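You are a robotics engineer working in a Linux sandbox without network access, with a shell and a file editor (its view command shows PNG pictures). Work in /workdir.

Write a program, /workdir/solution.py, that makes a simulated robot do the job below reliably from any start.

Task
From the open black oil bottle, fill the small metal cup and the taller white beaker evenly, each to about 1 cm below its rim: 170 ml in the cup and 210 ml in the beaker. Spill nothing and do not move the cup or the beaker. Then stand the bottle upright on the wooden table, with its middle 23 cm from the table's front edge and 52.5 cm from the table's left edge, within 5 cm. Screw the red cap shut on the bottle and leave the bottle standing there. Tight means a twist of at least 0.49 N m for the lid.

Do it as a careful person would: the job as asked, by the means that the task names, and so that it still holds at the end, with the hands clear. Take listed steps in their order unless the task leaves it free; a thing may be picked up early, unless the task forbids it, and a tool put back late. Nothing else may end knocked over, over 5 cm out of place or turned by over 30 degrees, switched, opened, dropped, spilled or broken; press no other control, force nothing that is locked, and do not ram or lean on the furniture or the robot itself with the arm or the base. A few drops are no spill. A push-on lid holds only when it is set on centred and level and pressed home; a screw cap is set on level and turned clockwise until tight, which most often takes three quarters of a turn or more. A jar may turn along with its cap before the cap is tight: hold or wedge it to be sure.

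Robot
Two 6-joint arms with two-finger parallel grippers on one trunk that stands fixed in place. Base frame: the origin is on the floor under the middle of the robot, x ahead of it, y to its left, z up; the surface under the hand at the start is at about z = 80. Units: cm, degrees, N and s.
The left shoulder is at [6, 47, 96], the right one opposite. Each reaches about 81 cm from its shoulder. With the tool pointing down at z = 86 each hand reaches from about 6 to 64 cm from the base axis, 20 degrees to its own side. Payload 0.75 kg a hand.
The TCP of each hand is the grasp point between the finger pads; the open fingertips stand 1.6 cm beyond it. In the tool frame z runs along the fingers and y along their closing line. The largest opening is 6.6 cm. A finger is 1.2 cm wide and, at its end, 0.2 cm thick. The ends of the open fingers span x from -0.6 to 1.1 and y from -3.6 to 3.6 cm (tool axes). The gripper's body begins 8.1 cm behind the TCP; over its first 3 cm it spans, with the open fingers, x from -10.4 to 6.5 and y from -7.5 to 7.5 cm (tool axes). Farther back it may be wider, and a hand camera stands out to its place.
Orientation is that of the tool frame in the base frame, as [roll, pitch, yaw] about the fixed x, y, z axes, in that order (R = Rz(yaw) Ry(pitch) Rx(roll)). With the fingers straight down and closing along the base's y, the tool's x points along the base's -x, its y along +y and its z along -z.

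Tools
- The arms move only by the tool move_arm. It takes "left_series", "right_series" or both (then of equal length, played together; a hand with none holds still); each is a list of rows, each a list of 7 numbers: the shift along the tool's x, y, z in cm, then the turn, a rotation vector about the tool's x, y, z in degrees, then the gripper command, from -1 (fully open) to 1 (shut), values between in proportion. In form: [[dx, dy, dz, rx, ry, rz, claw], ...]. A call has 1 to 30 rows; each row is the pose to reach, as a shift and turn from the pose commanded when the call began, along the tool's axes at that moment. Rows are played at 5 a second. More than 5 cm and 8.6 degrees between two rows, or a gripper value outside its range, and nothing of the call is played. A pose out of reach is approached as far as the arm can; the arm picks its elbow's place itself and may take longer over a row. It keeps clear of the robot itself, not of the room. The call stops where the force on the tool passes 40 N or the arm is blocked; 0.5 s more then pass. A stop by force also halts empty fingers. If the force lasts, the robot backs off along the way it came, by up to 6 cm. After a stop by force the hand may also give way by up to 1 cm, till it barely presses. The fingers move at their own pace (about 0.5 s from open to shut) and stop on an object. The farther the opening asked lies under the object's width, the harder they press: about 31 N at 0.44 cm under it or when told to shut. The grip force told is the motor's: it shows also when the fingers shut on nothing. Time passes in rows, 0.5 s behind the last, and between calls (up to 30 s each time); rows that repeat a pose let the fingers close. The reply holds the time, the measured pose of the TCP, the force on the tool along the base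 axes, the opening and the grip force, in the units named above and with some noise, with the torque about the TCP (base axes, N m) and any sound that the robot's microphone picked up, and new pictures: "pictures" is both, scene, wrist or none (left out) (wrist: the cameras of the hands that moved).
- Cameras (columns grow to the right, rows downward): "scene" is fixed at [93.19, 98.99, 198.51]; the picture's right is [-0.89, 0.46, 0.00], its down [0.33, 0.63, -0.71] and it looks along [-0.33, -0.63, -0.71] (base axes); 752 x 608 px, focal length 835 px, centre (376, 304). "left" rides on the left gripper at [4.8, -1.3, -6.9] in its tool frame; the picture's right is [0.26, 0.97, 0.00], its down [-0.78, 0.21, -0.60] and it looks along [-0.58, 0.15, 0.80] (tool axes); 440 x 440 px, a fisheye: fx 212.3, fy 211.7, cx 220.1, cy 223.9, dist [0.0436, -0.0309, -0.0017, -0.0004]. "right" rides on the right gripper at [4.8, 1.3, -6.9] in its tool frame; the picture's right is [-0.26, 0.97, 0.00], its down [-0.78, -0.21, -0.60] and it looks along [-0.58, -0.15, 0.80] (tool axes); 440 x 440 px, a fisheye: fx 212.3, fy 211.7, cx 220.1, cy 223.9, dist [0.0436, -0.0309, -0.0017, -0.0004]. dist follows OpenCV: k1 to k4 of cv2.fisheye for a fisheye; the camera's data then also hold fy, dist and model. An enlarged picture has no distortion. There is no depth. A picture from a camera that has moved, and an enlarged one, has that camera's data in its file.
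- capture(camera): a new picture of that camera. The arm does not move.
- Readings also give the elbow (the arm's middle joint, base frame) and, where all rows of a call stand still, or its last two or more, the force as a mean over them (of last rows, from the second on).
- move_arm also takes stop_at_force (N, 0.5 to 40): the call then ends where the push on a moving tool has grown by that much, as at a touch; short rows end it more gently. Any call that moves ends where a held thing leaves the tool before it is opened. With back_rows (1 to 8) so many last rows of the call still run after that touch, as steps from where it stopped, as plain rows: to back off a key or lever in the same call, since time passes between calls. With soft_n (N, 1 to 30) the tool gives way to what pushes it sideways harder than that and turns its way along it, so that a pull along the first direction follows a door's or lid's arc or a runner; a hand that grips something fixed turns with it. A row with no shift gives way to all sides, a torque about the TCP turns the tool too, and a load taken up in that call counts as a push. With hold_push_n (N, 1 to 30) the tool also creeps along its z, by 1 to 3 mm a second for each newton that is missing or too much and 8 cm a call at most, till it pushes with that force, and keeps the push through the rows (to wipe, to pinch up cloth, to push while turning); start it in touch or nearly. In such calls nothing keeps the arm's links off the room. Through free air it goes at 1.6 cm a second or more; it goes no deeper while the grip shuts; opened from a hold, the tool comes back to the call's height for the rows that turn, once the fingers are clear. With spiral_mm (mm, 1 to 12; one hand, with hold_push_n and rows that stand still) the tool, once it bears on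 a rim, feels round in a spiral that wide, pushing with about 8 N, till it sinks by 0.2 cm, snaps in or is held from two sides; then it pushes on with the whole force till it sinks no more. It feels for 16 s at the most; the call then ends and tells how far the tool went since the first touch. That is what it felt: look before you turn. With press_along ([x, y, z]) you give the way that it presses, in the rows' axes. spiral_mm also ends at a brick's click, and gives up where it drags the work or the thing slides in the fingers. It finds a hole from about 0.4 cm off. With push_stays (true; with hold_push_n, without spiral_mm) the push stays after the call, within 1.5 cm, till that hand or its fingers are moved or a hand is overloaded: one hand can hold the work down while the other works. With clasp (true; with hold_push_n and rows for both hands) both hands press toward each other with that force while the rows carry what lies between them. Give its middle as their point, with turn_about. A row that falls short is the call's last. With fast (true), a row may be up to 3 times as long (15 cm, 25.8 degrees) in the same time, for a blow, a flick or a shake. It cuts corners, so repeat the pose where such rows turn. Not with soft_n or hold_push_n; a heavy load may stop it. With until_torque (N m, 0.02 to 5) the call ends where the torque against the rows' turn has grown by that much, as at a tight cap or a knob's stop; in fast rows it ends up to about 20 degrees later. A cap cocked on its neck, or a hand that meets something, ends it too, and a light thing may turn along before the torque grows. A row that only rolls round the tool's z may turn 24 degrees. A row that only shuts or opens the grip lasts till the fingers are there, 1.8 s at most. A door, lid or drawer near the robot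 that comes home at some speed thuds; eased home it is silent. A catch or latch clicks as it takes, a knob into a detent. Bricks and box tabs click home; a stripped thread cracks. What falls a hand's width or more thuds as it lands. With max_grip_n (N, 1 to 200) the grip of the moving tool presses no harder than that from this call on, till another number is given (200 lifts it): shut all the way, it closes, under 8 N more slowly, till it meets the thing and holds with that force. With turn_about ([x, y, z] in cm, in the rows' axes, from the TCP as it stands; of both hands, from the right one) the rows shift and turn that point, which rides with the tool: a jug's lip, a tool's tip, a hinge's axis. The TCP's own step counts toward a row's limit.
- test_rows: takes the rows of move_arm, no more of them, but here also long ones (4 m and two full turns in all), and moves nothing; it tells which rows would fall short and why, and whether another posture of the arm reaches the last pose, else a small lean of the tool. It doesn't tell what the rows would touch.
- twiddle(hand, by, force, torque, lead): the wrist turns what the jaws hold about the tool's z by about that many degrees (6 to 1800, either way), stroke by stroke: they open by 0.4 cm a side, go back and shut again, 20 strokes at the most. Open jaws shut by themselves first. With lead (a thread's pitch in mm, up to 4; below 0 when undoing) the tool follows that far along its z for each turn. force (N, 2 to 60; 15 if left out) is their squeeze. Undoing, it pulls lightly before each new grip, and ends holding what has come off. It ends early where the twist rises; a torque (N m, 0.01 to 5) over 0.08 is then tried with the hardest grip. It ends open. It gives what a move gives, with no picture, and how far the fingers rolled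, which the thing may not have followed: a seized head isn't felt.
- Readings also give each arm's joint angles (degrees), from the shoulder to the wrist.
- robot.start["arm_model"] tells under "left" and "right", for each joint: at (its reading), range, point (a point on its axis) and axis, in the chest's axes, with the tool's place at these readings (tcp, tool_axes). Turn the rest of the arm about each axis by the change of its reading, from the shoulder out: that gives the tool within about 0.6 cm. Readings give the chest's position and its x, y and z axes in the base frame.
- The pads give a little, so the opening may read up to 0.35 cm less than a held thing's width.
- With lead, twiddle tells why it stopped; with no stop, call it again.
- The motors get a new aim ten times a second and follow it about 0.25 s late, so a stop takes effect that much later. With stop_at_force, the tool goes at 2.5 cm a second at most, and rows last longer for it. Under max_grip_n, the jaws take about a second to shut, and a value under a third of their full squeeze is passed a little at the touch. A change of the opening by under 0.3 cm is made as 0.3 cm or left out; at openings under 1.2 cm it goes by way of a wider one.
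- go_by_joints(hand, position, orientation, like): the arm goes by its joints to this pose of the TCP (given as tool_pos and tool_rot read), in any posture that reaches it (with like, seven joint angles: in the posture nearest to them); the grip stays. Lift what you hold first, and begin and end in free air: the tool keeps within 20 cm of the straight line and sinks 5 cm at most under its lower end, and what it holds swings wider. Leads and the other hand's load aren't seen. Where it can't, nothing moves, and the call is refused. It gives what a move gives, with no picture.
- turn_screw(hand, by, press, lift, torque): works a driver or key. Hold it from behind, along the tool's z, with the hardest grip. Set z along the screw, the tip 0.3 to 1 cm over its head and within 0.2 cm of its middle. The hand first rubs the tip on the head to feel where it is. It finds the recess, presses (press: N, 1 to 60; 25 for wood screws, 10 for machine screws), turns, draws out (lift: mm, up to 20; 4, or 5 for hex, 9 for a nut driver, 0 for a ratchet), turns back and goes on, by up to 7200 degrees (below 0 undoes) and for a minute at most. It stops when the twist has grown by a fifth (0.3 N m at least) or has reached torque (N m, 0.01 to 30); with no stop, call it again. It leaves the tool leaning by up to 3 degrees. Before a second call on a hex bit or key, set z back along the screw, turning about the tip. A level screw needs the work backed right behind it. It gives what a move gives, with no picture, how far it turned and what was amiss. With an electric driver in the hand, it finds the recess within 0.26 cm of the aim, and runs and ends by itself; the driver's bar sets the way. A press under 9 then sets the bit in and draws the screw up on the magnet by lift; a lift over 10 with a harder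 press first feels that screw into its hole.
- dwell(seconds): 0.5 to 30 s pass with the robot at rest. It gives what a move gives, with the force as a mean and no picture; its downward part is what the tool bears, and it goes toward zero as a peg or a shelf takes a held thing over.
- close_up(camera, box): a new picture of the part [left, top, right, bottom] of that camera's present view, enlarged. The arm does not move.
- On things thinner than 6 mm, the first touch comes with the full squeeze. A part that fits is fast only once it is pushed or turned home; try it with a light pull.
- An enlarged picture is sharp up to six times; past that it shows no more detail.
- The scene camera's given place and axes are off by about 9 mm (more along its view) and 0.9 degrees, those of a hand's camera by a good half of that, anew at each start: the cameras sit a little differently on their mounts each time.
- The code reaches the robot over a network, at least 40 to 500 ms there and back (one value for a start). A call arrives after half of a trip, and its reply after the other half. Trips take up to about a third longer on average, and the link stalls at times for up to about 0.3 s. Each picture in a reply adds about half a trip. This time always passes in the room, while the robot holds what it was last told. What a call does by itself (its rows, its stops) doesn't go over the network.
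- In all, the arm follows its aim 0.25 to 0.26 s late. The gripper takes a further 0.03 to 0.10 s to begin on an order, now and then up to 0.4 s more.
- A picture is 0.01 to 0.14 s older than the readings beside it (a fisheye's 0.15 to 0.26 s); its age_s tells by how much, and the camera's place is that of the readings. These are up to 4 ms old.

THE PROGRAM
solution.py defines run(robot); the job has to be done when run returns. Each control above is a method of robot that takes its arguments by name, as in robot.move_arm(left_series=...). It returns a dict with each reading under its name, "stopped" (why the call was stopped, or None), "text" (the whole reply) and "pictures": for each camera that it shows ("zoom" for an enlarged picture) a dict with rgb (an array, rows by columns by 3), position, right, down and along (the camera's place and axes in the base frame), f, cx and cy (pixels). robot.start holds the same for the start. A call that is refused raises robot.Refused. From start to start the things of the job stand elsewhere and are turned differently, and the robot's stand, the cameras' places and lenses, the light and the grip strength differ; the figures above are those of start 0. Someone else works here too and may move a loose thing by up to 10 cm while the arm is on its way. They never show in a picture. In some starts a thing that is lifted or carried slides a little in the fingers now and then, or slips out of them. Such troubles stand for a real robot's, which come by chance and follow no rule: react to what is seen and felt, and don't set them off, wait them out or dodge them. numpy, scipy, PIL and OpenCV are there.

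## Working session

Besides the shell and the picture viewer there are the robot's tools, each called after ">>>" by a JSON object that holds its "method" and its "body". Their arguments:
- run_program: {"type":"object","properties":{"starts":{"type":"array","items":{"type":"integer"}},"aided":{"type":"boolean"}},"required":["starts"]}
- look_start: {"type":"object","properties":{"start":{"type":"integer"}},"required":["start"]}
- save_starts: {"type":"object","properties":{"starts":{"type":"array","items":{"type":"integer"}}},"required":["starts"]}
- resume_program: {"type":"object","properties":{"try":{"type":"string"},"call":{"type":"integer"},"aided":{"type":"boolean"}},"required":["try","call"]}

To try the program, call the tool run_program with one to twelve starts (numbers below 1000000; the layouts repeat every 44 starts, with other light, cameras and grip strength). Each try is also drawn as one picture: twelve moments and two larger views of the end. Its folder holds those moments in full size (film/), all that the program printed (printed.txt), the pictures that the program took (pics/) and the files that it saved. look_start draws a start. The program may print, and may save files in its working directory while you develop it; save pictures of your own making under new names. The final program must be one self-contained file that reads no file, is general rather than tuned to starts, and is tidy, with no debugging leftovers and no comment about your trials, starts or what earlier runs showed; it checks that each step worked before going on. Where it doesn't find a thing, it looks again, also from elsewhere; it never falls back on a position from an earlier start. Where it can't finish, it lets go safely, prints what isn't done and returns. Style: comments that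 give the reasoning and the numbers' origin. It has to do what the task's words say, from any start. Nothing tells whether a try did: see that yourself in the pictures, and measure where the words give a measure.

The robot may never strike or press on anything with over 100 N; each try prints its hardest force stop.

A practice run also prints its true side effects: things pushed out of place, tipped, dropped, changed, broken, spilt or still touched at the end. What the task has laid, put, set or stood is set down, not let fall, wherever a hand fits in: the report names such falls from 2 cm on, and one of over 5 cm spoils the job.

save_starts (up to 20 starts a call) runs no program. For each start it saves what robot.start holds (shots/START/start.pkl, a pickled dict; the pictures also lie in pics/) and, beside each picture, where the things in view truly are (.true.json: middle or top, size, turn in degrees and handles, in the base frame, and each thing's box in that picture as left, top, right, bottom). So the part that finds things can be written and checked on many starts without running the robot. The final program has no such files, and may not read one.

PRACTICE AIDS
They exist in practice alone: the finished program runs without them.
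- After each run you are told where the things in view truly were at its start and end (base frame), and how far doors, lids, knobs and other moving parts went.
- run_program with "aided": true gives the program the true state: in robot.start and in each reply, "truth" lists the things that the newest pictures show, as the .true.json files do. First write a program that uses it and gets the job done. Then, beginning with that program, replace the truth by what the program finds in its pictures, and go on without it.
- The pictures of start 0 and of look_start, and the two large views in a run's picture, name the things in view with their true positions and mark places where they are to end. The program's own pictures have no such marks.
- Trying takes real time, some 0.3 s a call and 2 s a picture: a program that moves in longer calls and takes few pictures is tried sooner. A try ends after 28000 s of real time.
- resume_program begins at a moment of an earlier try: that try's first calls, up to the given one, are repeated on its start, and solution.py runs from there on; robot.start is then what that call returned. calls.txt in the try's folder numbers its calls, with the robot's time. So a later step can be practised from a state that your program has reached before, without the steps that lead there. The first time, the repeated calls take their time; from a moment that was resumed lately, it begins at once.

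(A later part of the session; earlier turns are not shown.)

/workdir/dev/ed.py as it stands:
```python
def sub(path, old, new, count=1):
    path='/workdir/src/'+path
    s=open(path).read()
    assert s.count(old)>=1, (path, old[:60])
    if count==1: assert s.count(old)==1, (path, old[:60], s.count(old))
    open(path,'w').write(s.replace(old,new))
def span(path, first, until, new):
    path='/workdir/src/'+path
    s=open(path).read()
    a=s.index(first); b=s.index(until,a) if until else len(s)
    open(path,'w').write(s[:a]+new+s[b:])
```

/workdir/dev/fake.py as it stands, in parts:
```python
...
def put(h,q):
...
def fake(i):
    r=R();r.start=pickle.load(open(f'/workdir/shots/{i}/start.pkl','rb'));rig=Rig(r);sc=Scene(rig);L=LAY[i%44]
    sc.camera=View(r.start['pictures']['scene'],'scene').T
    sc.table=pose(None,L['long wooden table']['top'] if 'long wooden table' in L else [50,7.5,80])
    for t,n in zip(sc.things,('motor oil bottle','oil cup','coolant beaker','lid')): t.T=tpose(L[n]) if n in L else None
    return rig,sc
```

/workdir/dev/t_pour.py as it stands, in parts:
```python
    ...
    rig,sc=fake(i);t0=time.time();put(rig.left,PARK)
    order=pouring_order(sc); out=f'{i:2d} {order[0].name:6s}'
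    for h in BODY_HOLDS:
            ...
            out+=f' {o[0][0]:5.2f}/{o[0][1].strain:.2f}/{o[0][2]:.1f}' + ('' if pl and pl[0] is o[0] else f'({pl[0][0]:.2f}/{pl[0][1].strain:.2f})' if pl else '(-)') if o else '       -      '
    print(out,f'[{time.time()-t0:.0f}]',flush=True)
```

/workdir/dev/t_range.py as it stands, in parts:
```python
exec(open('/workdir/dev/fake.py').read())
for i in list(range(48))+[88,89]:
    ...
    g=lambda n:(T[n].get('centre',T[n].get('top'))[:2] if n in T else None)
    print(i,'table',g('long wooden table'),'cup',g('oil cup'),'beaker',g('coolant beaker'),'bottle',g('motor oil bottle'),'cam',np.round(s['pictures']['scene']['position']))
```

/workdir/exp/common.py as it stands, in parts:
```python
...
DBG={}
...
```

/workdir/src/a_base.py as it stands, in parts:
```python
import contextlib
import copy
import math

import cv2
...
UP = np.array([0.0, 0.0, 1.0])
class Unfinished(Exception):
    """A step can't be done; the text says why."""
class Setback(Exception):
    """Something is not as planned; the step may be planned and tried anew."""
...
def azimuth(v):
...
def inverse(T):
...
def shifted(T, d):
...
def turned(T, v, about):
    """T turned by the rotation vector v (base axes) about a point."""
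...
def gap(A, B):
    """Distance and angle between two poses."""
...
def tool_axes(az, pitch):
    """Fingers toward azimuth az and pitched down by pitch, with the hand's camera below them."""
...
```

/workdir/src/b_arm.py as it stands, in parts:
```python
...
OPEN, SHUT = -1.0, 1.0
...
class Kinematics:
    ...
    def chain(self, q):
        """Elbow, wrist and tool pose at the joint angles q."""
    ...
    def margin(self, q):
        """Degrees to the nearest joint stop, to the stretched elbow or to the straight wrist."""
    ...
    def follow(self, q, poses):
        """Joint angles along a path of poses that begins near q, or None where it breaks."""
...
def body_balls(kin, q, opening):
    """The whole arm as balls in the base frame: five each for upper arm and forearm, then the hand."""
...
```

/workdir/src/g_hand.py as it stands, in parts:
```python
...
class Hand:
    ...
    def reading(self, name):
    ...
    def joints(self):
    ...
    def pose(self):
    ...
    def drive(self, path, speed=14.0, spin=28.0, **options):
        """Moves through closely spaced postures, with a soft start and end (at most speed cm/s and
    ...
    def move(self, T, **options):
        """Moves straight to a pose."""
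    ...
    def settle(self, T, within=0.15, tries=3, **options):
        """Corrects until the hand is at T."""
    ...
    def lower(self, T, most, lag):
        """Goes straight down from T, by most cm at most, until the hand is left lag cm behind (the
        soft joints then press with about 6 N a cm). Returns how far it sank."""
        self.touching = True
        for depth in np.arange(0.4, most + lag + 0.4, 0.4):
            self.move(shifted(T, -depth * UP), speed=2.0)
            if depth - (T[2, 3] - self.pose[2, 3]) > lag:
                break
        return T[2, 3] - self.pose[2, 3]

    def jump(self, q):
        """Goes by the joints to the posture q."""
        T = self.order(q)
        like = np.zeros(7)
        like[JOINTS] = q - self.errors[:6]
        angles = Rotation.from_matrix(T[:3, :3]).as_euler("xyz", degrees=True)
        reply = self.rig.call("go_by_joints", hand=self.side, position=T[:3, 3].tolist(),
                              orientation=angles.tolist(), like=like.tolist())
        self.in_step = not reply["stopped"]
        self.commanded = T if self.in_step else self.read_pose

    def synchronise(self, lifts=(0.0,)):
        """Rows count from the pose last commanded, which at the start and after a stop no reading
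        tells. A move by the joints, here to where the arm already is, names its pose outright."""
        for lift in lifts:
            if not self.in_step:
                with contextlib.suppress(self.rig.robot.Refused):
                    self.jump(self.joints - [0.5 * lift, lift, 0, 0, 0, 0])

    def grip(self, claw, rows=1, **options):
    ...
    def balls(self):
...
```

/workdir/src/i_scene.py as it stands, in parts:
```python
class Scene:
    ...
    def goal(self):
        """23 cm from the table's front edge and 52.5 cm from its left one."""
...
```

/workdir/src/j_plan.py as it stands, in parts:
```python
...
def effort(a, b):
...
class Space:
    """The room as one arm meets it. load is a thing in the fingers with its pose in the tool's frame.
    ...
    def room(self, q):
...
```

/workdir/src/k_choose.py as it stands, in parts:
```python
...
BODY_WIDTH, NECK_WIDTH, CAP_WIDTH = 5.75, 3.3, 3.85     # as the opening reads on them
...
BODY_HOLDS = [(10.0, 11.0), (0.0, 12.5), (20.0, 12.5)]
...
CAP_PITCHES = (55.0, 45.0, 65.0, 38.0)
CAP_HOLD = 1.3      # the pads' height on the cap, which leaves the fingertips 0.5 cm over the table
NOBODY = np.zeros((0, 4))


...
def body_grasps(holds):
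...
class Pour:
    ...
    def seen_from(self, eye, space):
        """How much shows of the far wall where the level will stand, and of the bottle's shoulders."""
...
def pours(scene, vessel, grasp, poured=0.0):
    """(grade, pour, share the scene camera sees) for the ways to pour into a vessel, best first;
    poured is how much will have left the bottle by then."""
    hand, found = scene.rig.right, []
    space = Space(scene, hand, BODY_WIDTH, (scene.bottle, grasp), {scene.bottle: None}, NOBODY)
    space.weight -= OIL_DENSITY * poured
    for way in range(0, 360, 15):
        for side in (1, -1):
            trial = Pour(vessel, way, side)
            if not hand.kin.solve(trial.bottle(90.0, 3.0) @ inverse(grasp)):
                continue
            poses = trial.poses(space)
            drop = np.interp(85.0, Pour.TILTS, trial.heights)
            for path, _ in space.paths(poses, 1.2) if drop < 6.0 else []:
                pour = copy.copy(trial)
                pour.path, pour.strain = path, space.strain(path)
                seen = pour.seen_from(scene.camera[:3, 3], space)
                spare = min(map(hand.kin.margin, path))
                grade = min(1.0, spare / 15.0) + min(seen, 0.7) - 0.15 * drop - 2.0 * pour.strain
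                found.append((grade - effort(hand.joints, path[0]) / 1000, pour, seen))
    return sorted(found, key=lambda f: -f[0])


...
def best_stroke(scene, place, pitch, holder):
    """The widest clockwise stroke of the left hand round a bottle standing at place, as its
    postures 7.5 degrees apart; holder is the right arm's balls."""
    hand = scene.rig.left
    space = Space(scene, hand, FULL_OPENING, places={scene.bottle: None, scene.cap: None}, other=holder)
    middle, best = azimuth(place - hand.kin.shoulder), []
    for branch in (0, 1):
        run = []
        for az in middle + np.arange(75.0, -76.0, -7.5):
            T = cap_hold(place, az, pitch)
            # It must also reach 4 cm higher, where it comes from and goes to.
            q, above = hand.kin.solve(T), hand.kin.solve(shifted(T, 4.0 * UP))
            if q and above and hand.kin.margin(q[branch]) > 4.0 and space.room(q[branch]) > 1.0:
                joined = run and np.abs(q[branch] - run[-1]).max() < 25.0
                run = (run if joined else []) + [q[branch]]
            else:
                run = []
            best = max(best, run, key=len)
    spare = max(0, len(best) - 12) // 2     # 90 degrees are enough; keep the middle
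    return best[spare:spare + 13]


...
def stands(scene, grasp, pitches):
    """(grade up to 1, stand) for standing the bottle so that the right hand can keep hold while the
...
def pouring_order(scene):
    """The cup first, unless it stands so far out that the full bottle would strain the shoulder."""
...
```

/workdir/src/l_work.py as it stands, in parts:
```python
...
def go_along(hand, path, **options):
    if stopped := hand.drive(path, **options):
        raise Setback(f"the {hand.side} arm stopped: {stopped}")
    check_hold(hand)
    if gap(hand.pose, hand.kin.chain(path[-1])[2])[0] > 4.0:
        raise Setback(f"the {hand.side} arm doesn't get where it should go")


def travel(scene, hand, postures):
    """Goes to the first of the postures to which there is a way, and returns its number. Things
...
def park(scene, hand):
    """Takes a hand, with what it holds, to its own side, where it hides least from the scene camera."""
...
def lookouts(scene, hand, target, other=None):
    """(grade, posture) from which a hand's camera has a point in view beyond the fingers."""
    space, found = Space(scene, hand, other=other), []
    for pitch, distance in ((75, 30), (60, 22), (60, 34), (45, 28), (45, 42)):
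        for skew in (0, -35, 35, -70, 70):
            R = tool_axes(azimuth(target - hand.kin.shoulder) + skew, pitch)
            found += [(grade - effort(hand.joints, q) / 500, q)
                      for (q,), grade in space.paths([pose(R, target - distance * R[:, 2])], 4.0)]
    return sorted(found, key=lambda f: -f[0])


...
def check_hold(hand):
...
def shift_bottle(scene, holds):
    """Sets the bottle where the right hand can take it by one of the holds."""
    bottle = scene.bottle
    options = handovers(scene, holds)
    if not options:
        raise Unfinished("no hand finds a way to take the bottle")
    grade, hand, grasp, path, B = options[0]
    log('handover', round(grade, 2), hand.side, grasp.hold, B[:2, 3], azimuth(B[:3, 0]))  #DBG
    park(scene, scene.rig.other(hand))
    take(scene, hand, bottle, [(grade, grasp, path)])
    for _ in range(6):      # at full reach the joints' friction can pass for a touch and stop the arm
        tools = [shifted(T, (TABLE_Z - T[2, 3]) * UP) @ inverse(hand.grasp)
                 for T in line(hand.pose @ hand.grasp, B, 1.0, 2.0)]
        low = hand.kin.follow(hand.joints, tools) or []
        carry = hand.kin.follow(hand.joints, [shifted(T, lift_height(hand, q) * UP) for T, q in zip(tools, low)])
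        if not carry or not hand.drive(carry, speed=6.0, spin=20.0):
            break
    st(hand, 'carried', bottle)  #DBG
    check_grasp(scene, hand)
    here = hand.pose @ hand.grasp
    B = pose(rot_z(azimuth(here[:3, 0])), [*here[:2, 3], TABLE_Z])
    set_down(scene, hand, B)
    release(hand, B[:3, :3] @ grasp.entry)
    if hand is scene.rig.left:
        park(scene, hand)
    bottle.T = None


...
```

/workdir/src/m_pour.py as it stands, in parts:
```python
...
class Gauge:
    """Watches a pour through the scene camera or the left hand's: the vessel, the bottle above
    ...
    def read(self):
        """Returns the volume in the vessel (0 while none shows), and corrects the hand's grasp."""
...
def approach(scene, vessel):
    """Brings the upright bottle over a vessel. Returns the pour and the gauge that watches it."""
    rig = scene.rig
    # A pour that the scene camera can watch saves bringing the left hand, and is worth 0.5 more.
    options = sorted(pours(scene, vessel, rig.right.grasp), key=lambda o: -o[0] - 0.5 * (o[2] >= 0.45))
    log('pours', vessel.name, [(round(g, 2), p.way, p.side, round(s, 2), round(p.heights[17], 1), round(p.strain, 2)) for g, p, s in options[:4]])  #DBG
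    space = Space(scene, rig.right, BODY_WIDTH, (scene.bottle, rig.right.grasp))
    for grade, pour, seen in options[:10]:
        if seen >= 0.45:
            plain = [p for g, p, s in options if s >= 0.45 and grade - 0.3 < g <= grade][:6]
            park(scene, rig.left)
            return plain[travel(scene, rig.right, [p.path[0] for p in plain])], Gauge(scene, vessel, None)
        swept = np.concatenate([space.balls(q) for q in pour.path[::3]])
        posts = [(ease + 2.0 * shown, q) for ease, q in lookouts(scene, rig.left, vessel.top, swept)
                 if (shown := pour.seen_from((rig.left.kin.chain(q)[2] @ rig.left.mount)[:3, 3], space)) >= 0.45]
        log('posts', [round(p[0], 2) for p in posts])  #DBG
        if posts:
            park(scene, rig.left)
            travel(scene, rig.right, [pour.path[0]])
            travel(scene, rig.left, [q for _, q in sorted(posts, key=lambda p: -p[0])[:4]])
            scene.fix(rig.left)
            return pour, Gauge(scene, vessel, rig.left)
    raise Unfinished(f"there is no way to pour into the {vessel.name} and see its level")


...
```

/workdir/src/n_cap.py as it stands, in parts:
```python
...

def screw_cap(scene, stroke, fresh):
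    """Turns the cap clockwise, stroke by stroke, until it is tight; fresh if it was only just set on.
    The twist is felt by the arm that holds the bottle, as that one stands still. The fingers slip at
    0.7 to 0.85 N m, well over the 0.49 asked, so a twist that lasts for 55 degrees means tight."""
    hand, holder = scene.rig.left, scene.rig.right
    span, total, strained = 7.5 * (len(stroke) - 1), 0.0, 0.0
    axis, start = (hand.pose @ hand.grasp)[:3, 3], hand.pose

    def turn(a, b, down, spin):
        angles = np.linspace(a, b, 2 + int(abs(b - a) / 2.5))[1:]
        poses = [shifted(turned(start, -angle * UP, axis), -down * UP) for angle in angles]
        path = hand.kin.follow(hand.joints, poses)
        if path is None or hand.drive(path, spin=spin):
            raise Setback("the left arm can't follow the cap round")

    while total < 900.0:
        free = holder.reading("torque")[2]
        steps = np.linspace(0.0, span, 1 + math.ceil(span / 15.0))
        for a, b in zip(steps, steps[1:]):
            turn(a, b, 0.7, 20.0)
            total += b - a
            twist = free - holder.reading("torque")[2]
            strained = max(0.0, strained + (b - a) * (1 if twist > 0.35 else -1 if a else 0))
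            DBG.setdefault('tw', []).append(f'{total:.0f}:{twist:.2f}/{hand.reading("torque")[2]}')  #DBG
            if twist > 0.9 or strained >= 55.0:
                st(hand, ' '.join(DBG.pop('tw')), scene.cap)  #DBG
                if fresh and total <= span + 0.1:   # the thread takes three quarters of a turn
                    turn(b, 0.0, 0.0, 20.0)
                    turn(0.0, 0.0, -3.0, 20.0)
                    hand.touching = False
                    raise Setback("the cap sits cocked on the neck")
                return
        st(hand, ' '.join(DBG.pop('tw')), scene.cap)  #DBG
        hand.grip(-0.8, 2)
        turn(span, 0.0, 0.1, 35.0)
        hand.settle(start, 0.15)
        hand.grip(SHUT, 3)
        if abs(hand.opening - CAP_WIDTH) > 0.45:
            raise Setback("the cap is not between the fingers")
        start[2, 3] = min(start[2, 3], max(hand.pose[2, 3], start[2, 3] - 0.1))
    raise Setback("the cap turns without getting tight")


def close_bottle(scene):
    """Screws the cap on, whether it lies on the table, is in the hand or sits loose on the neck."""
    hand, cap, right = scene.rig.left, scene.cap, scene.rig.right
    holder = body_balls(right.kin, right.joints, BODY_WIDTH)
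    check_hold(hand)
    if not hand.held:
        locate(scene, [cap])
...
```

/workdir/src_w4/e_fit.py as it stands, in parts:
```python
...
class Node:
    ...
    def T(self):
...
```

```bash
cd /workdir && cp -r src src_w5 && python3 - <<'E'
exec(open('/workdir/dev/ed.py').read())
sub('k_choose.py',"""    for way in range(0, 360, 15):
        for side in (1, -1):""","""    for way in np.arange(0.0, 360.0, 7.5):
        for side in (1, -1):""")
sub('l_work.py',"""    for pitch, distance in ((75, 30), (60, 22), (60, 34), (45, 28), (45, 42)):
        for skew in (0, -35, 35, -70, 70):
            R = tool_axes(azimuth(target - hand.kin.shoulder) + skew, pitch)
            found += [(grade - effort(hand.joints, q) / 500, q)
""","""    for pitch, distance in ((75, 30), (60, 22), (60, 34), (45, 28), (45, 42), (36, 36), (36, 50), (45, 54)):
        for skew in (0, -20, 20, -40, 40, -70, 70):
            R = tool_axes(azimuth(target - hand.kin.shoulder) + skew, pitch)
            found += [(grade - effort(hand.joints, q) / 500 - max(0, distance - 34) / 50, q)
""")
E
cat > dev/t_posts.py <<'E'
exec(open('/workdir/dev/fake.py').read())
import warnings;warnings.simplefilter('ignore')
PARK=np.array([-10,-35,115,0,90,0.])
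CAMS=[np.array(pickle.load(open(f'/workdir/shots/{i}/start.pkl','rb'))['pictures']['scene']['position']) for i in range(48)]
for i in eval(sys.argv[1]):
    rig,sc=fake(i);t0=time.time();put(rig.left,PARK)
    order=pouring_order(sc); out=f'{i:2d} {order[0].name:6s}'
    for h in BODY_HOLDS:
        g=inverse(body_grasps([h])[0].tool); out+=' |'
        space = Space(sc, rig.right, BODY_WIDTH, (sc.bottle, g))
        for k,v in enumerate(order):
            o=pours(sc,v,g,k*order[0].wanted)
            o=sorted([(gr-min(s,0.7),p) for gr,p,s in o],key=lambda x:-x[0])
            if not o: out+='        -         ';continue
            good=[p for gr,p in o if gr>o[0][0]-0.3]
            share=np.mean([any(p.seen_from(c,space)>=0.45 for p in good) for c in CAMS[::3]])
            post=None
            for gr,p in o[:6]:
                swept = np.concatenate([space.balls(q) for q in p.path[::3]])
                posts=[(ease+2*sh,sh,q) for ease,q in lookouts(sc,rig.left,v.top,swept) if (sh:=p.seen_from((rig.left.kin.chain(q)[2] @ rig.left.mount)[:3, 3], space))>=0.45]
                if posts: post=(gr,max(posts,key=lambda x:x[0]));break
            out+=f' {o[0][0]:5.2f} {share:.1f} '+(f'{post[0]:5.2f}/{np.linalg.norm(rig.left.kin.chain(post[1][2])[2][:3,3]-v.top):.0f}' if post else ' NOPOST ')
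    print(out,f'[{time.time()-t0:.0f}]',flush=True)
E
(python3 dev/t_posts.py "[20,2,4,27,1,13,25,30,31]" > /tmp/a.txt &  python3 dev/t_posts.py "[32,37,39,43,28,12,24,36,41]" > /tmp/b.txt; wait); cat /tmp/a.txt /tmp/b.txt
```

```text
20 beaker |  0.55 0.9  0.55/36 -0.45 0.6  NOPOST  |  0.55 0.9  0.55/36  0.16 0.8  NOPOST  |  0.56 0.9  0.55/50 -1.05 0.4  NOPOST  [4]
 2 beaker |  0.56 1.0  0.56/36  0.19 1.0  0.06/36 |  0.56 1.0  0.56/28  0.37 0.9  0.37/36 |  0.56 1.0  0.56/36 -0.03 0.9 -0.17/42 [4]
 4 beaker |  0.56 1.0  0.56/42 -0.27 0.9 -0.27/36 |  0.55 1.0  0.55/28 -0.23 0.9 -0.23/36 |  0.56 1.0  0.56/42 -0.72 0.8 -0.72/42 [3]
27 beaker |  0.56 1.0  0.56/42 -0.84 0.8  NOPOST  |  0.55 1.0  0.55/42 -0.26 0.9 -0.98/36 |  0.56 1.0  0.56/28 -1.78 0.4  NOPOST  [3]
 1 cup    |  0.53 1.0  0.53/50  0.55 1.0  0.55/36 |  0.53 1.0  0.53/50  0.55 1.0  0.55/28 |  0.54 1.0  0.54/50  0.55 1.0  0.55/28 [5]
13 cup    |  0.52 1.0  0.52/36  0.53 0.9  0.53/36 |  0.52 1.0  0.52/36  0.53 0.9  0.53/36 |  0.53 1.0  0.53/36  0.54 0.9  0.54/36 [5]
25 cup    |  0.51 1.0  0.51/36  0.55 0.9  0.55/28 |  0.49 1.0  0.49/36  0.55 0.9  0.55/28 |  0.49 1.0  0.49/36  0.55 0.9  0.55/28 [5]
30 cup    |  0.51 1.0  0.51/36  0.53 0.9  0.53/36 |  0.51 1.0  0.51/36  0.53 0.9  0.53/36 |  0.52 1.0  0.52/50  0.54 0.9  0.54/36 [5]
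31 cup    |  0.30 1.0  0.26/42  0.55 0.9  0.55/28 |  0.43 1.0  0.43/36  0.55 0.9  0.55/28 |  0.23 1.0  0.23/42  0.55 0.9  0.55/28 [5]
32 beaker |  0.54 1.0  0.54/36 -0.54 0.9  NOPOST  |  0.54 1.0  0.54/50 -0.44 0.9  NOPOST  |  0.55 1.0  0.55/36        -          [3]
37 beaker |  0.56 1.0  0.56/42 -0.18 1.0 -0.18/36 |  0.56 1.0  0.56/42  0.25 0.9  0.25/36 |  0.56 1.0  0.56/28 -0.19 0.9 -0.19/36 [3]
39 beaker |  0.53 1.0  0.53/28  0.22 0.9  0.22/36 |  0.53 1.0  0.53/36  0.44 0.9  0.44/36 |  0.55 0.9  0.55/42        -          [3]
43 beaker |  0.55 1.0  0.55/28 -0.06 1.0 -0.06/36 |  0.55 1.0  0.55/36  0.03 1.0  0.03/36 |  0.55 1.0  0.55/28 -0.50 1.0 -0.50/36 [4]
28 beaker |  0.56 1.0  0.56/36  0.12 0.9  0.12/28 |  0.55 1.0  0.55/28  0.26 0.9  0.20/36 |  0.57 1.0  0.57/28 -1.08 0.7  NOPOST  [3]
12 cup    |  0.52 1.0  0.52/42  0.52 0.9  0.52/42 |  0.52 1.0  0.52/36  0.52 0.9  0.52/36 |  0.53 1.0  0.53/42  0.53 0.9  0.53/36 [4]
24 cup    |  0.53 1.0  0.53/36  0.52 1.0  0.52/36 |  0.52 1.0  0.52/36  0.51 1.0  0.51/36 |  0.55 1.0  0.55/36  0.54 1.0  0.54/28 [5]
36 cup    |  0.43 1.0  0.43/36  0.51 0.9  0.51/36 |  0.40 1.0  0.40/36  0.51 0.9  0.51/36 |  0.27 0.9  0.27/42  0.53 0.9  0.53/42 [5]
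41 cup    |  0.52 1.0  0.52/36  0.54 1.0  0.54/36 |  0.51 1.0  0.51/36  0.53 1.0  0.53/36 |  0.43 0.9  0.43/42  0.55 1.0  0.55/28 [4]
```

```bash
cd /workdir && cat > dev/t_seen.py <<'E'
exec(open('/workdir/dev/fake.py').read())
import warnings;warnings.simplefilter('ignore')
PARK=np.array([-10,-35,115,0,90,0.])
CAMS=[np.array(pickle.load(open(f'/workdir/shots/{i}/start.pkl','rb'))['pictures']['scene']['position']) for i in range(48)]
for i in eval(sys.argv[1]):
    rig,sc=fake(i);t0=time.time();put(rig.left,PARK)
    for h in BODY_HOLDS[:2]:
        g=inverse(body_grasps([h])[0].tool)
        space = Space(sc, rig.right, BODY_WIDTH, (sc.bottle, g))
        o=pours(sc,sc.cup,g,210)
        o=sorted([(gr-min(s,0.7),p) for gr,p,s in o],key=lambda x:-x[0])
        print(i,h,[(round(gr,2),p.way,p.side,round(p.heights[17],1),round(p.strain,2),round(min(map(rig.right.kin.margin,p.path)))) for gr,p in o])
        best=np.array([max(p.seen_from(c,space) for gr,p in o if gr>o[0][0]-0.5) for c in CAMS])
        k=np.argsort(best)[:9]; print('   ',[(round(best[j],2),CAMS[j].round().astype(int).tolist()) for j in k])
        for gr,p in o[:3]:
            swept = np.concatenate([space.balls(q) for q in p.path[::3]])
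            print('    post', max([p.seen_from((rig.left.kin.chain(q)[2] @ rig.left.mount)[:3, 3], space) for ease,q in lookouts(sc,rig.left,sc.cup.top,swept)]+[-1]))
E
python3 dev/t_seen.py "[20,27,32,4]" 2>&1 | sed 's/np.float64//g' | cut -c1-330
```

```text
20 (10.0, 11.0) [((-0.45), (300.0), -1, (4.2), 0.0, 5), ((-0.47), (300.0), -1, (4.2), 0.0, 5), ((-0.78), (285.0), -1, (2.5), (0.31), 5), ((-0.94), (277.5), -1, (2.5), (0.48), 8)]
    [((0.0), [50, 80, 185]), ((0.0), [-2, 65, 195]), ((0.0), [44, 78, 178]), ((0.0), [28, 91, 166]), ((0.0), [46, 84, 177]), ((0.0), [-7, 81, 170]), ((0.0), [46, 74, 186]), ((0.13), [67, 90, 171]), ((0.27), [75, 90, 168])]
    post 0.0
    post 0.0
    post 0.0
20 (0.0, 12.5) [((0.16), (300.0), -1, (4.7), 0.0, 16), ((0.11), (307.5), -1, (5.0), 0.0, 21), ((-0.03), (292.5), -1, (3.9), (0.13), 14), ((-0.08), (307.5), -1, (5.0), 0.0, 12), ((-0.37), (285.0), -1, (2.5), (0.3), 11), ((-1.07), (277.5), -1, (2.5), (0.47), 6)]
    [((0.0), [-2, 65, 195]), ((0.0), [44, 78, 178]), ((0.0), [28, 91, 166]), ((0.0), [46, 74, 186]), ((0.0), [46, 84, 177]), ((0.0), [-7, 81, 170]), ((0.13), [50, 80, 185]), ((0.33), [67, 90, 171]), ((0.47), [75, 105, 161])]
    post 0.0
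    post 0.0
    post 0.0
27 (10.0, 11.0) [((-0.84), (315.0), -1, (5.2), (0.18), 6), ((-0.85), (315.0), -1, (5.2), (0.18), 6), ((-1.53), (292.5), -1, (2.5), (0.65), 4)]
    [((0.0), [-2, 65, 195]), ((0.0), [28, 91, 166]), ((0.0), [-7, 81, 170]), ((0.4), [44, 78, 178]), ((0.4), [46, 84, 177]), ((0.47), [84, 73, 217]), ((0.47), [46, 74, 186]), ((0.47), [50, 80, 185]), ((0.53), [81, 94, 208])]
    post 0.0
    post 0.0
    post 0.0
27 (0.0, 12.5) [((-0.26), (315.0), -1, (5.0), (0.17), 14), ((-0.32), (322.5), -1, (5.5), (0.18), 20), ((-0.32), (322.5), -1, (5.5), (0.18), 20), ((-0.75), (307.5), -1, (4.6), (0.31), 10), ((-0.91), (315.0), -1, (5.0), (0.17), 5), ((-0.98), (120.0), 1, (6.0), (0.31), 10), ((-1.02), (300.0), -1, (3.4), (0.47), 8)]
    [((0.0), [-2, 65, 195]), ((0.0), [-7, 81, 170]), ((0.27), [28, 91, 166]), ((0.47), [84, 73, 217]), ((0.53), [46, 74, 186]), ((0.53), [46, 84, 177]), ((0.53), [44, 78, 178]), ((0.53), [50, 80, 185]), ((0.67), [79, -41, 192])]
    post 0.0
    post 0.0
    post 0.0
32 (10.0, 11.0) [((-0.54), (315.0), -1, (4.8), (0.3), 14), ((-0.55), (315.0), -1, (4.8), (0.3), 14), ((-0.61), (322.5), -1, (5.0), (0.35), 14), ((-0.76), (330.0), -1, (5.0), (0.42), 14), ((-0.8), (322.5), -1, (5.0), (0.35), 12), ((-1.21), (307.5), -1, (4.4), (0.33), 4), ((-1.21), (307.5), -1, (4.4), (0.33), 4), ((-1.49), (330.0)
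    [((0.0), [-2, 65, 195]), ((0.0), [-7, 81, 170]), ((0.4), [28, 91, 166]), ((0.53), [44, 78, 178]), ((0.53), [84, 73, 217]), ((0.6), [46, 84, 177]), ((0.6), [46, 74, 186]), ((0.6), [26, -84, 162]), ((0.67), [50, 80, 185])]
    post 0.0
    post 0.0
    post 0.0
32 (0.0, 12.5) [((-0.44), (315.0), -1, (4.8), (0.29), 15), ((-0.45), (315.0), -1, (4.8), (0.29), 15), ((-0.56), (307.5), -1, (3.7), (0.32), 11), ((-0.56), (322.5), -1, (5.0), (0.33), 16), ((-0.57), (322.5), -1, (5.0), (0.33), 16), ((-0.7), (330.0), -1, (5.0), (0.4), 15), ((-0.9), (300.0), -1, (2.5), (0.46), 8), ((-1.08), (330.0)
    [((0.0), [-2, 65, 195]), ((0.0), [-7, 81, 170]), ((0.4), [28, 91, 166]), ((0.53), [44, 78, 178]), ((0.53), [84, 73, 217]), ((0.6), [46, 84, 177]), ((0.6), [46, 74, 186]), ((0.67), [50, 80, 185]), ((0.8), [83, -56, 188])]
    post 0.0
    post 0.0
    post 0.0
4 (10.0, 11.0) [((-0.27), (97.5), 1, (4.3), (0.26), 16), ((-0.32), (97.5), 1, (4.3), (0.26), 16), ((-0.59), (105.0), 1, (4.2), (0.23), 9), ((-0.62), (105.0), 1, (4.2), (0.23), 9), ((-0.63), (90.0), 1, (6.0), (0.32), 17), ((-1.04), (90.0), 1, (6.0), (0.32), 10)]
    [((0.0), [68, -81, 172]), ((0.0), [75, -76, 165]), ((0.0), [26, -84, 162]), ((0.0), [33, -106, 189]), ((0.0), [87, -94, 180]), ((0.0), [79, -86, 156]), ((0.0), [56, -87, 168]), ((0.27), [65, -70, 172]), ((0.33), [75, -67, 177])]
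    post 1.0
    post 1.0
    post 1.0
4 (0.0, 12.5) [((-0.23), (105.0), 1, (4.3), (0.22), 15), ((-0.35), (97.5), 1, (5.0), (0.25), 16), ((-0.38), (97.5), 1, (5.0), (0.25), 16), ((-0.46), (90.0), 1, (5.0), (0.3), 18), ((-0.51), (105.0), 1, (4.3), (0.22), 10), ((-0.51), (90.0), 1, (5.0), (0.3), 15), ((-0.57), (112.5), 1, (3.0), (0.33), 10)]
    [((0.0), [26, -84, 162]), ((0.0), [33, -106, 189]), ((0.0), [87, -94, 180]), ((0.0), [79, -86, 156]), ((0.0), [56, -87, 168]), ((0.07), [68, -81, 172]), ((0.07), [75, -76, 165]), ((0.33), [65, -70, 172]), ((0.47), [75, -67, 177])]
    post 1.0
    post 1.0
    post 1.0
```

```bash
cd /workdir && cat > dev/t_stroke.py <<'E'
exec(open('/workdir/dev/fake.py').read())
import warnings;warnings.simplefilter('ignore')
PARK=np.array([-10,-35,115,0,90,0.])
for i in eval(sys.argv[1]):
    rig,sc=fake(i);t0=time.time();put(rig.left,PARK)
    out=f'{i:2d} {sc.goal[:2]} bend {rig.left.kin.bend:.0f}'
    for h in BODY_HOLDS[:2]:
        g=inverse(body_grasps([h])[0].tool); out+=' |'
        for pitches in ([55.],[45.],[38.],CAP_PITCHES):
            o=stands(sc,g,pitches)
            if not o: out+='   -   ';continue
            e,s=o[0]
            st=best_stroke(sc,s.T[:3,3],s.pitch,body_balls(rig.right.kin,s.path[-1],BODY_WIDTH))
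            out+=f' {e:.2f} p{s.pitch:.0f} off{np.linalg.norm(s.T[:3,3]-sc.goal):.1f} {7.5*(len(st)-1):.0f}° q2>{min(q[2] for q in st):.0f};'
    print(out,f'[{time.time()-t0:.0f}]',flush=True)
E
python3 dev/t_stroke.py "[30,1,12,0,25,5,7,3,28]"
```

```text
30 [ 43.  -12.5] bend 11 |   -    0.64 p45 off2.3 45° q2>39; 0.89 p38 off2.3 60° q2>46; 0.89 p38 off2.3 60° q2>46; |   -    0.78 p45 off3.3 60° q2>41; 0.78 p38 off3.3 60° q2>42; 0.78 p38 off3.3 60° q2>42; [5]
 1 [43.  -2.5] bend 11 | 0.89 p55 off2.3 60° q2>41; 0.89 p45 off2.3 60° q2>44; 0.89 p38 off2.3 68° q2>37; 0.89 p65 off2.3 60° q2>42; | 1.00 p55 off0.0 75° q2>46; 1.00 p45 off0.0 75° q2>44; 1.00 p38 off0.0 60° q2>40; 1.00 p55 off0.0 75° q2>46; [2]
12 [48.   2.5] bend 11 | 1.00 p55 off0.0 90° q2>42; 1.00 p45 off0.0 90° q2>56; 1.00 p38 off0.0 90° q2>55; 1.00 p55 off0.0 90° q2>42; | 1.00 p55 off0.0 90° q2>42; 1.00 p45 off0.0 90° q2>56; 1.00 p38 off0.0 90° q2>55; 1.00 p55 off0.0 90° q2>42; [0]
 0 [43.   2.5] bend 11 | 1.00 p55 off0.0 68° q2>45; 1.00 p45 off0.0 68° q2>45; 1.00 p38 off0.0 60° q2>50; 1.00 p65 off0.0 90° q2>45; | 1.00 p55 off0.0 90° q2>53; 1.00 p45 off0.0 90° q2>45; 1.00 p38 off0.0 60° q2>50; 1.00 p55 off0.0 90° q2>53; [0]
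25 [48.   7.5] bend 11 | 1.00 p55 off0.0 60° q2>47; 1.00 p45 off0.0 60° q2>46; 1.00 p38 off0.0 60° q2>38; 1.00 p55 off0.0 60° q2>47; | 1.00 p55 off0.0 90° q2>60; 1.00 p45 off0.0 90° q2>56; 1.00 p38 off0.0 68° q2>38; 1.00 p55 off0.0 90° q2>60; [0]
 5 [43.   7.5] bend 11 | 1.00 p55 off0.0 60° q2>49; 1.00 p45 off0.0 68° q2>54; 1.00 p38 off0.0 68° q2>57; 1.00 p55 off0.0 60° q2>49; | 1.00 p55 off0.0 90° q2>68; 1.00 p45 off0.0 90° q2>70; 1.00 p38 off0.0 68° q2>57; 1.00 p55 off0.0 90° q2>68; [0]
 7 [48.  12.5] bend 11 | 1.00 p55 off0.0 68° q2>48; 1.00 p45 off0.0 60° q2>53; 1.00 p38 off0.0 60° q2>56; 1.00 p55 off0.0 68° q2>48; | 1.00 p55 off0.0 90° q2>67; 1.00 p45 off0.0 90° q2>69; 1.00 p38 off0.0 68° q2>56; 1.00 p55 off0.0 90° q2>67; [0]
 3 [43.  17.5] bend 11 | 1.00 p55 off0.0 82° q2>75; 1.00 p45 off0.0 75° q2>79; 1.00 p38 off0.0 68° q2>81; 1.00 p55 off0.0 82° q2>75; | 1.00 p55 off0.0 90° q2>88; 1.00 p45 off0.0 90° q2>90; 1.00 p38 off0.0 68° q2>81; 1.00 p55 off0.0 90° q2>88; [0]
28 [48.  22.5] bend 11 | 0.47 p55 off3.3 82° q2>74; 0.47 p45 off3.3 75° q2>77; 0.47 p38 off3.3 68° q2>79; 0.47 p55 off3.3 82° q2>74; | 0.40 p55 off3.3 90° q2>87; 0.40 p45 off3.3 90° q2>88; 0.40 p38 off3.3 68° q2>79; 0.40 p55 off3.3 90° q2>87; [1]
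```

```bash
cd /workdir && python3 - <<'E'
exec(open('/workdir/dev/ed.py').read())
sub('k_choose.py',"""            if q and above and hand.kin.margin(q[branch]) > 4.0 and space.room(q[branch]) > 1.0:
""","""            fits = q and above and hand.kin.margin(q[branch]) > 4.0 and q[branch][2] > BENT_ELBOW
            if fits and space.room(q[branch]) > 1.0:
""")
sub('k_choose.py',"""NOBODY = np.zeros((0, 4))
""","""# With the elbow's reading under this, the joints' friction passes for a force of 40 N and stops the arm.
BENT_ELBOW = 41.0
NOBODY = np.zeros((0, 4))
""")
E
python3 dev/t_stroke.py "[30,1,12,0,25,5]"
```

```text
30 [ 43.  -12.5] bend 11 |   -    0.53 p45 off3.3 45° q2>45; 0.89 p38 off2.3 60° q2>46; 0.89 p38 off2.3 60° q2>46; |   -    0.64 p45 off2.3 45° q2>41; 0.78 p38 off3.3 60° q2>42; 0.78 p38 off3.3 60° q2>42; [5]
 1 [43.  -2.5] bend 11 | 0.89 p55 off2.3 60° q2>41; 0.89 p45 off2.3 60° q2>44; 0.89 p38 off2.3 60° q2>51; 0.89 p65 off2.3 60° q2>42; | 1.00 p55 off0.0 75° q2>46; 1.00 p45 off0.0 75° q2>44; 0.88 p38 off0.0 52° q2>52; 1.00 p55 off0.0 75° q2>46; [2]
12 [48.   2.5] bend 11 | 1.00 p55 off0.0 90° q2>42; 1.00 p45 off0.0 90° q2>56; 1.00 p38 off0.0 90° q2>55; 1.00 p55 off0.0 90° q2>42; | 1.00 p55 off0.0 90° q2>42; 1.00 p45 off0.0 90° q2>56; 1.00 p38 off0.0 90° q2>55; 1.00 p55 off0.0 90° q2>42; [0]
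 0 [43.   2.5] bend 11 | 1.00 p55 off0.0 68° q2>45; 1.00 p45 off0.0 68° q2>45; 1.00 p38 off0.0 60° q2>50; 1.00 p65 off0.0 90° q2>45; | 1.00 p55 off0.0 90° q2>53; 1.00 p45 off0.0 90° q2>45; 1.00 p38 off0.0 60° q2>50; 1.00 p55 off0.0 90° q2>53; [0]
25 [48.   7.5] bend 11 | 1.00 p55 off0.0 60° q2>47; 1.00 p45 off0.0 60° q2>46; 0.88 p38 off0.0 52° q2>51; 1.00 p55 off0.0 60° q2>47; | 1.00 p55 off0.0 90° q2>60; 1.00 p45 off0.0 90° q2>56; 1.00 p38 off0.0 60° q2>51; 1.00 p55 off0.0 90° q2>60; [0]
 5 [43.   7.5] bend 11 | 1.00 p55 off0.0 60° q2>49; 1.00 p45 off0.0 68° q2>54; 1.00 p38 off0.0 68° q2>57; 1.00 p55 off0.0 60° q2>49; | 1.00 p55 off0.0 90° q2>68; 1.00 p45 off0.0 90° q2>70; 1.00 p38 off0.0 68° q2>57; 1.00 p55 off0.0 90° q2>68; [0]
```

```bash
cd /workdir && python3 - <<'E'
exec(open('/workdir/dev/ed.py').read())
sub('k_choose.py',"""            fits = q and above and hand.kin.margin(q[branch]) > 4.0 and q[branch][2] > BENT_ELBOW
            if fits and space.room(q[branch]) > 1.0:
""","""            if q and above and hand.kin.margin(q[branch]) > 4.0 and space.room(q[branch]) > 1.0:
""")
sub('k_choose.py',"""    spare = max(0, len(best) - 12) // 2     # 90 degrees are enough; keep the middle
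""","""    while len(best) > 6 and min(best[0][2], best[-1][2]) < BENT_ELBOW:
        best = best[1:] if best[0][2] < best[-1][2] else best[:-1]
    spare = max(0, len(best) - 12) // 2     # 90 degrees are enough; keep the middle
""")

# singular crossing
sub('a_base.py',"import copy\n","import copy\nimport itertools\n")
sub('g_hand.py','''        """Goes by the joints to the posture q."""''','''        """Goes by the joints to the posture q. Returns why the robot stopped, or None."""''')
sub('g_hand.py','''        self.commanded = T if self.in_step else self.read_pose
''','''        self.commanded = T if self.in_step else self.read_pose
        return reply["stopped"]
''')
sub('g_hand.py','''    def synchronise(self, lifts=(0.0,)):''','''    def go(self, path, **options):
        """Drives through postures. Rows name poses only, which don't tell the two rolls of a straight
        wrist apart, so within 12 degrees of straight the arm goes by its joints."""
        for straight, part in itertools.groupby(path, lambda q: abs(q[4]) < 12.0):
            part, stopped = list(part), None
            with contextlib.suppress(self.rig.robot.Refused):
                while straight and part and not stopped:
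                    stopped, part = self.jump(part[:6][-1]), part[6:]
            if stopped := stopped or part and self.drive(part, **options):
                return stopped
        return None

    def synchronise(self, lifts=(0.0,)):''')
sub('l_work.py',"    if stopped := hand.drive(path, **options):\n        raise Setback(f\"the {hand.side} arm stopped: {stopped}\")\n    check_hold(hand)\n",
"    stopped = hand.go(path, **options)\n    check_hold(hand)\n    if stopped:\n        raise Setback(f\"the {hand.side} arm stopped: {stopped}\")\n")

# lower
sub('g_hand.py',"""            self.move(shifted(T, -depth * UP), speed=2.0)
            if depth""","""            for _ in range(3):      # a stop by force may be the joints' friction alone
                if not self.move(shifted(T, -depth * UP), speed=2.0):
                    break
            if depth""")

# approach fallback
sub('m_pour.py','''    raise Unfinished(f"there is no way to pour into the {vessel.name} and see its level")
''','''    if not options:
        raise Unfinished(f"there is no way to pour into the {vessel.name}")
    # The arm is slimmer than its balls, so the scene camera may yet see enough; the gauge tells.
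    pour = max(options, key=lambda o: o[2] + 0.2 * o[0])[1]
    park(scene, rig.left)
    travel(scene, rig.right, [pour.path[0]])
    return pour, Gauge(scene, vessel, None)
''')

span('n_cap.py','def screw_cap(','def close_bottle(','''def screw_cap(scene, stroke, fresh):
    """Turns the cap clockwise, stroke by stroke, until it is tight; fresh if it was only just set on.
    The joints' friction makes the turning arm feel too much twist and the holding arm too little, so
    their mean is taken. It stays under 0.3 N m while the cap runs free and then grows by 0.03 a degree,
    up to the 0.65 to 0.9 at which the fingers slip: 45 degrees at over 0.45 are well past the 0.49 asked."""
    hand, holder = scene.rig.left, scene.rig.right
    span, total, strained, at_rest = 7.5 * (len(stroke) - 1), 0.0, 0.0, []
    axis, start = (hand.pose @ hand.grasp)[:3, 3], hand.pose

    def turn(a, b, down, spin):
        angles = np.linspace(a, b, 2 + int(abs(b - a) / 2.5))[1:]
        poses = [shifted(turned(start, -angle * UP, axis), -down * UP) for angle in angles]
        path = hand.kin.follow(hand.joints, poses)
        return hand.drive(path, spin=spin) if path else "out of reach"

    while total < 900.0:
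        at_rest.append(holder.reading("torque")[2])
        steps = np.linspace(0.0, span, 1 + math.ceil(span / 15.0))
        for a, b in zip(steps, steps[1:]):
            stopped = turn(a, b, 0.7, 20.0)
            total += b - a
            twist = (np.median(at_rest) - holder.reading("torque")[2] + hand.reading("torque")[2]) / 2
            if twist > 0.45:
                strained += b - a
            elif twist < 0.25:
                at_rest.append(holder.reading("torque")[2])
                strained = max(0.0, strained - (b - a)) if a else strained
            DBG.setdefault('tw', []).append(f'{total:.0f}:{twist:.2f}({holder.reading("torque")[2]}/{hand.reading("torque")[2]}/{hand.opening})')  #DBG
            # On a cap that turns no more, the fingers walk off over its edge.
            slipping = strained >= 25.0 and (stopped or hand.opening < CAP_WIDTH - 0.2)
            if twist > 0.95 or strained >= 40.0 or slipping:
                st(hand, ' '.join(DBG.pop('tw')), scene.cap)  #DBG
                if fresh and total <= span + 0.1:   # the thread takes three quarters of a turn
                    turn(b, 0.0, 0.0, 20.0)
                    turn(0.0, 0.0, -3.0, 20.0)
                    hand.touching = False
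                    raise Setback("the cap sits cocked on the neck")
                return
            if stopped:
                break
        st(hand, ' '.join(DBG.pop('tw')), scene.cap)  #DBG
        hand.grip(-0.8, 2)
        turn(b, 0.0, 0.1, 35.0)
        hand.settle(start, 0.15)
        if gap(hand.pose, start)[0] > 0.6:
            raise Setback("the left arm can't follow the cap round")
        hand.grip(SHUT, 3)
        if abs(hand.opening - CAP_WIDTH) > 0.45:
            raise Setback("the cap is not between the fingers")
        start[2, 3] = min(start[2, 3], max(hand.pose[2, 3], start[2, 3] - 0.1))
    raise Setback("the cap turns without getting tight")


''')
E
./build.sh exp/common.py src/z_run.py && python3 dev/t_stroke.py "[30]"
```

```text
2561 solution.py
30 [ 43.  -12.5] bend 11 |   -    0.53 p45 off3.3 45° q2>45; 0.89 p38 off2.3 60° q2>46; 0.89 p38 off2.3 60° q2>46; |   -    0.64 p45 off2.3 45° q2>41; 0.78 p38 off3.3 60° q2>42; 0.78 p38 off3.3 60° q2>42; [5]
```

>>> {"method": "run_program", "body": {"starts": [20,483,468,470,452,479], "aided": true}}

```text
start 20: the program ran to its end; ended at 499 s after 358 calls; force stops 0; side effects: none; picture: runs/035_start20/film.png
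truly, at the start (base frame, cm): motor oil bottle middle [63.6, 5.6, 91.1], turned -123.0 degrees; oil cup middle [73.1, -20.6, 83.8], turned -106.0 degrees; coolant beaker middle [56.7, -30.4, 84.5], turned 39.0 degrees; long wooden table top [50.0, -2.5, 80.0], turned 90.0 degrees; lid middle [43.8, 8.0, 81.1], turned 90.0 degrees
truly, at the end (base frame, cm): motor oil bottle middle [43.1, -2.5, 91.1], turned -92.0 degrees; oil cup middle [73.1, -20.6, 83.8], turned -106.0 degrees; coolant beaker middle [56.7, -30.4, 84.5], turned 38.0 degrees; long wooden table top [50.0, -2.5, 80.0], turned 90.0 degrees
cup depth 0.83 V 171 (match 0.99 seen 0.99) beaker depth 1.25 V 210 (match 0.97 seen 0.97)
Cup and beaker are filled, and the bottle stands at its place with the cap tight.

start 483: the program ran to its end; ended at 547 s after 354 calls; force stops 0; side effects: none; picture: runs/035_start483/film.png
truly, at the start (base frame, cm): motor oil bottle middle [60.3, 3.4, 91.1], turned -166.0 degrees; oil cup middle [72.5, -12.1, 83.8], turned 35.0 degrees; coolant beaker middle [40.2, -11.6, 84.5], turned -45.0 degrees; long wooden table top [50.0, 2.5, 80.0], turned 90.0 degrees; lid middle [41.9, 13.0, 81.1], turned 90.0 degrees
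truly, at the end (base frame, cm): motor oil bottle middle [43.5, 3.1, 91.1], turned -165.0 degrees; oil cup middle [72.5, -12.1, 83.8], turned 35.0 degrees; coolant beaker middle [40.2, -11.6, 84.5], turned -45.0 degrees; long wooden table top [50.0, 2.5, 80.0], turned 90.0 degrees
cup depth 0.80 V 171 (match 0.99 seen 1.00) beaker depth 1.43 V 205 (match 1.00 seen 1.00)
Cup and beaker are filled, and the bottle stands at its place with the cap tight.

start 468: the program ran to its end; ended at 348 s after 282 calls; force stops 0; side effects: none; picture: runs/035_start468/film.png
truly, at the start (base frame, cm): motor oil bottle middle [31.2, 7.3, 91.1], turned 154.0 degrees; oil cup middle [56.5, 3.0, 83.8], turned -59.0 degrees; coolant beaker middle [51.7, -8.3, 84.5], turned 132.0 degrees; long wooden table top [55.0, 22.5, 80.0], turned 90.0 degrees; lid middle [34.0, 22.4, 81.1], turned 90.0 degrees
truly, at the end (base frame, cm): motor oil bottle middle [44.2, 17.1, 91.1], turned -141.0 degrees; oil cup middle [56.5, 3.0, 83.8], turned -59.0 degrees; coolant beaker middle [51.7, -8.3, 84.5], turned 132.0 degrees; long wooden table top [55.0, 22.5, 80.0], turned 90.0 degrees
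cup depth 0.89 V 169 (match 0.94 seen 0.99) beaker depth 1.34 V 207 (match 0.99 seen 0.99)
Not done: the left hand can't both take the cap and screw it on; the job ended there.
Not done: the bottle is not seen standing at its place.
Not done: the cap is not seen on the bottle.

start 470: the program ran to its end; ended at 297 s after 262 calls; force stops 0; side effects: none; picture: runs/035_start470/film.png
truly, at the start (base frame, cm): motor oil bottle middle [25.7, -18.1, 91.1], turned -3.0 degrees; oil cup middle [65.8, -23.4, 83.8], turned 141.0 degrees; coolant beaker middle [37.5, -29.1, 84.5], turned 160.0 degrees; long wooden table top [50.0, -12.5, 80.0], turned 90.0 degrees
truly, at the end (base frame, cm): motor oil bottle middle [43.0, -12.5, 91.1], turned -1.0 degrees; oil cup middle [65.8, -23.4, 83.8], turned 141.0 degrees; coolant beaker middle [37.5, -29.1, 84.5], turned 160.0 degrees; long wooden table top [50.0, -12.5, 80.0], turned 90.0 degrees
cup depth 0.89 V 169 (match 0.99 seen 1.00) beaker depth 1.28 V 209 (match 0.98 seen 1.00)
Not done: the left hand can't both take the cap and screw it on; the job ended there.
Not done: the cap is not seen on the bottle.

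start 452: the program ran to its end; ended at 475 s after 297 calls; force stops 0; side effects: none; picture: runs/035_start452/film.png
truly, at the start (base frame, cm): motor oil bottle middle [32.3, -18.6, 91.1], turned -106.0 degrees; oil cup middle [59.5, -18.6, 83.8], turned -126.0 degrees; coolant beaker middle [37.2, -37.4, 84.5], turned -92.0 degrees; long wooden table top [55.0, 2.5, 80.0], turned 90.0 degrees; lid middle [34.0, 0.5, 81.1], turned 90.0 degrees
truly, at the end (base frame, cm): motor oil bottle middle [48.1, 1.5, 91.1], turned -91.0 degrees; oil cup middle [59.5, -18.6, 83.8], turned -126.0 degrees; coolant beaker middle [37.2, -37.4, 84.5], turned -92.0 degrees; long wooden table top [55.0, 2.5, 80.0], turned 90.0 degrees
cup depth 0.89 V 169 (match 0.99 seen 1.00) beaker depth 1.19 V 212 (match 0.99 seen 0.99)
Cup and beaker are filled, and the bottle stands at its place with the cap tight.

start 479: the program ran to its end; ended at 520 s after 370 calls; force stops 0; side effects: none; picture: runs/035_start479/film.png
truly, at the start (base frame, cm): motor oil bottle middle [50.9, -5.5, 91.1], turned 68.0 degrees; oil cup middle [72.3, -16.2, 83.8], turned 103.0 degrees; coolant beaker middle [62.3, -12.5, 84.5], turned -137.0 degrees; long wooden table top [50.0, -2.5, 80.0], turned 90.0 degrees; lid middle [40.8, 8.0, 81.1], turned 90.0 degrees
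truly, at the end (base frame, cm): motor oil bottle middle [43.2, -2.4, 91.1], turned 13.0 degrees; oil cup middle [72.3, -16.2, 83.8], turned 103.0 degrees; coolant beaker middle [62.3, -12.5, 84.5], turned -137.0 degrees; long wooden table top [50.0, -2.5, 80.0], turned 90.0 degrees
cup depth 0.92 V 168 (match 0.93 seen 0.98) beaker depth 1.22 V 211 (match 0.99 seen 0.98)
Cup and beaker are filled, and the bottle stands at its place with the cap tight.
```

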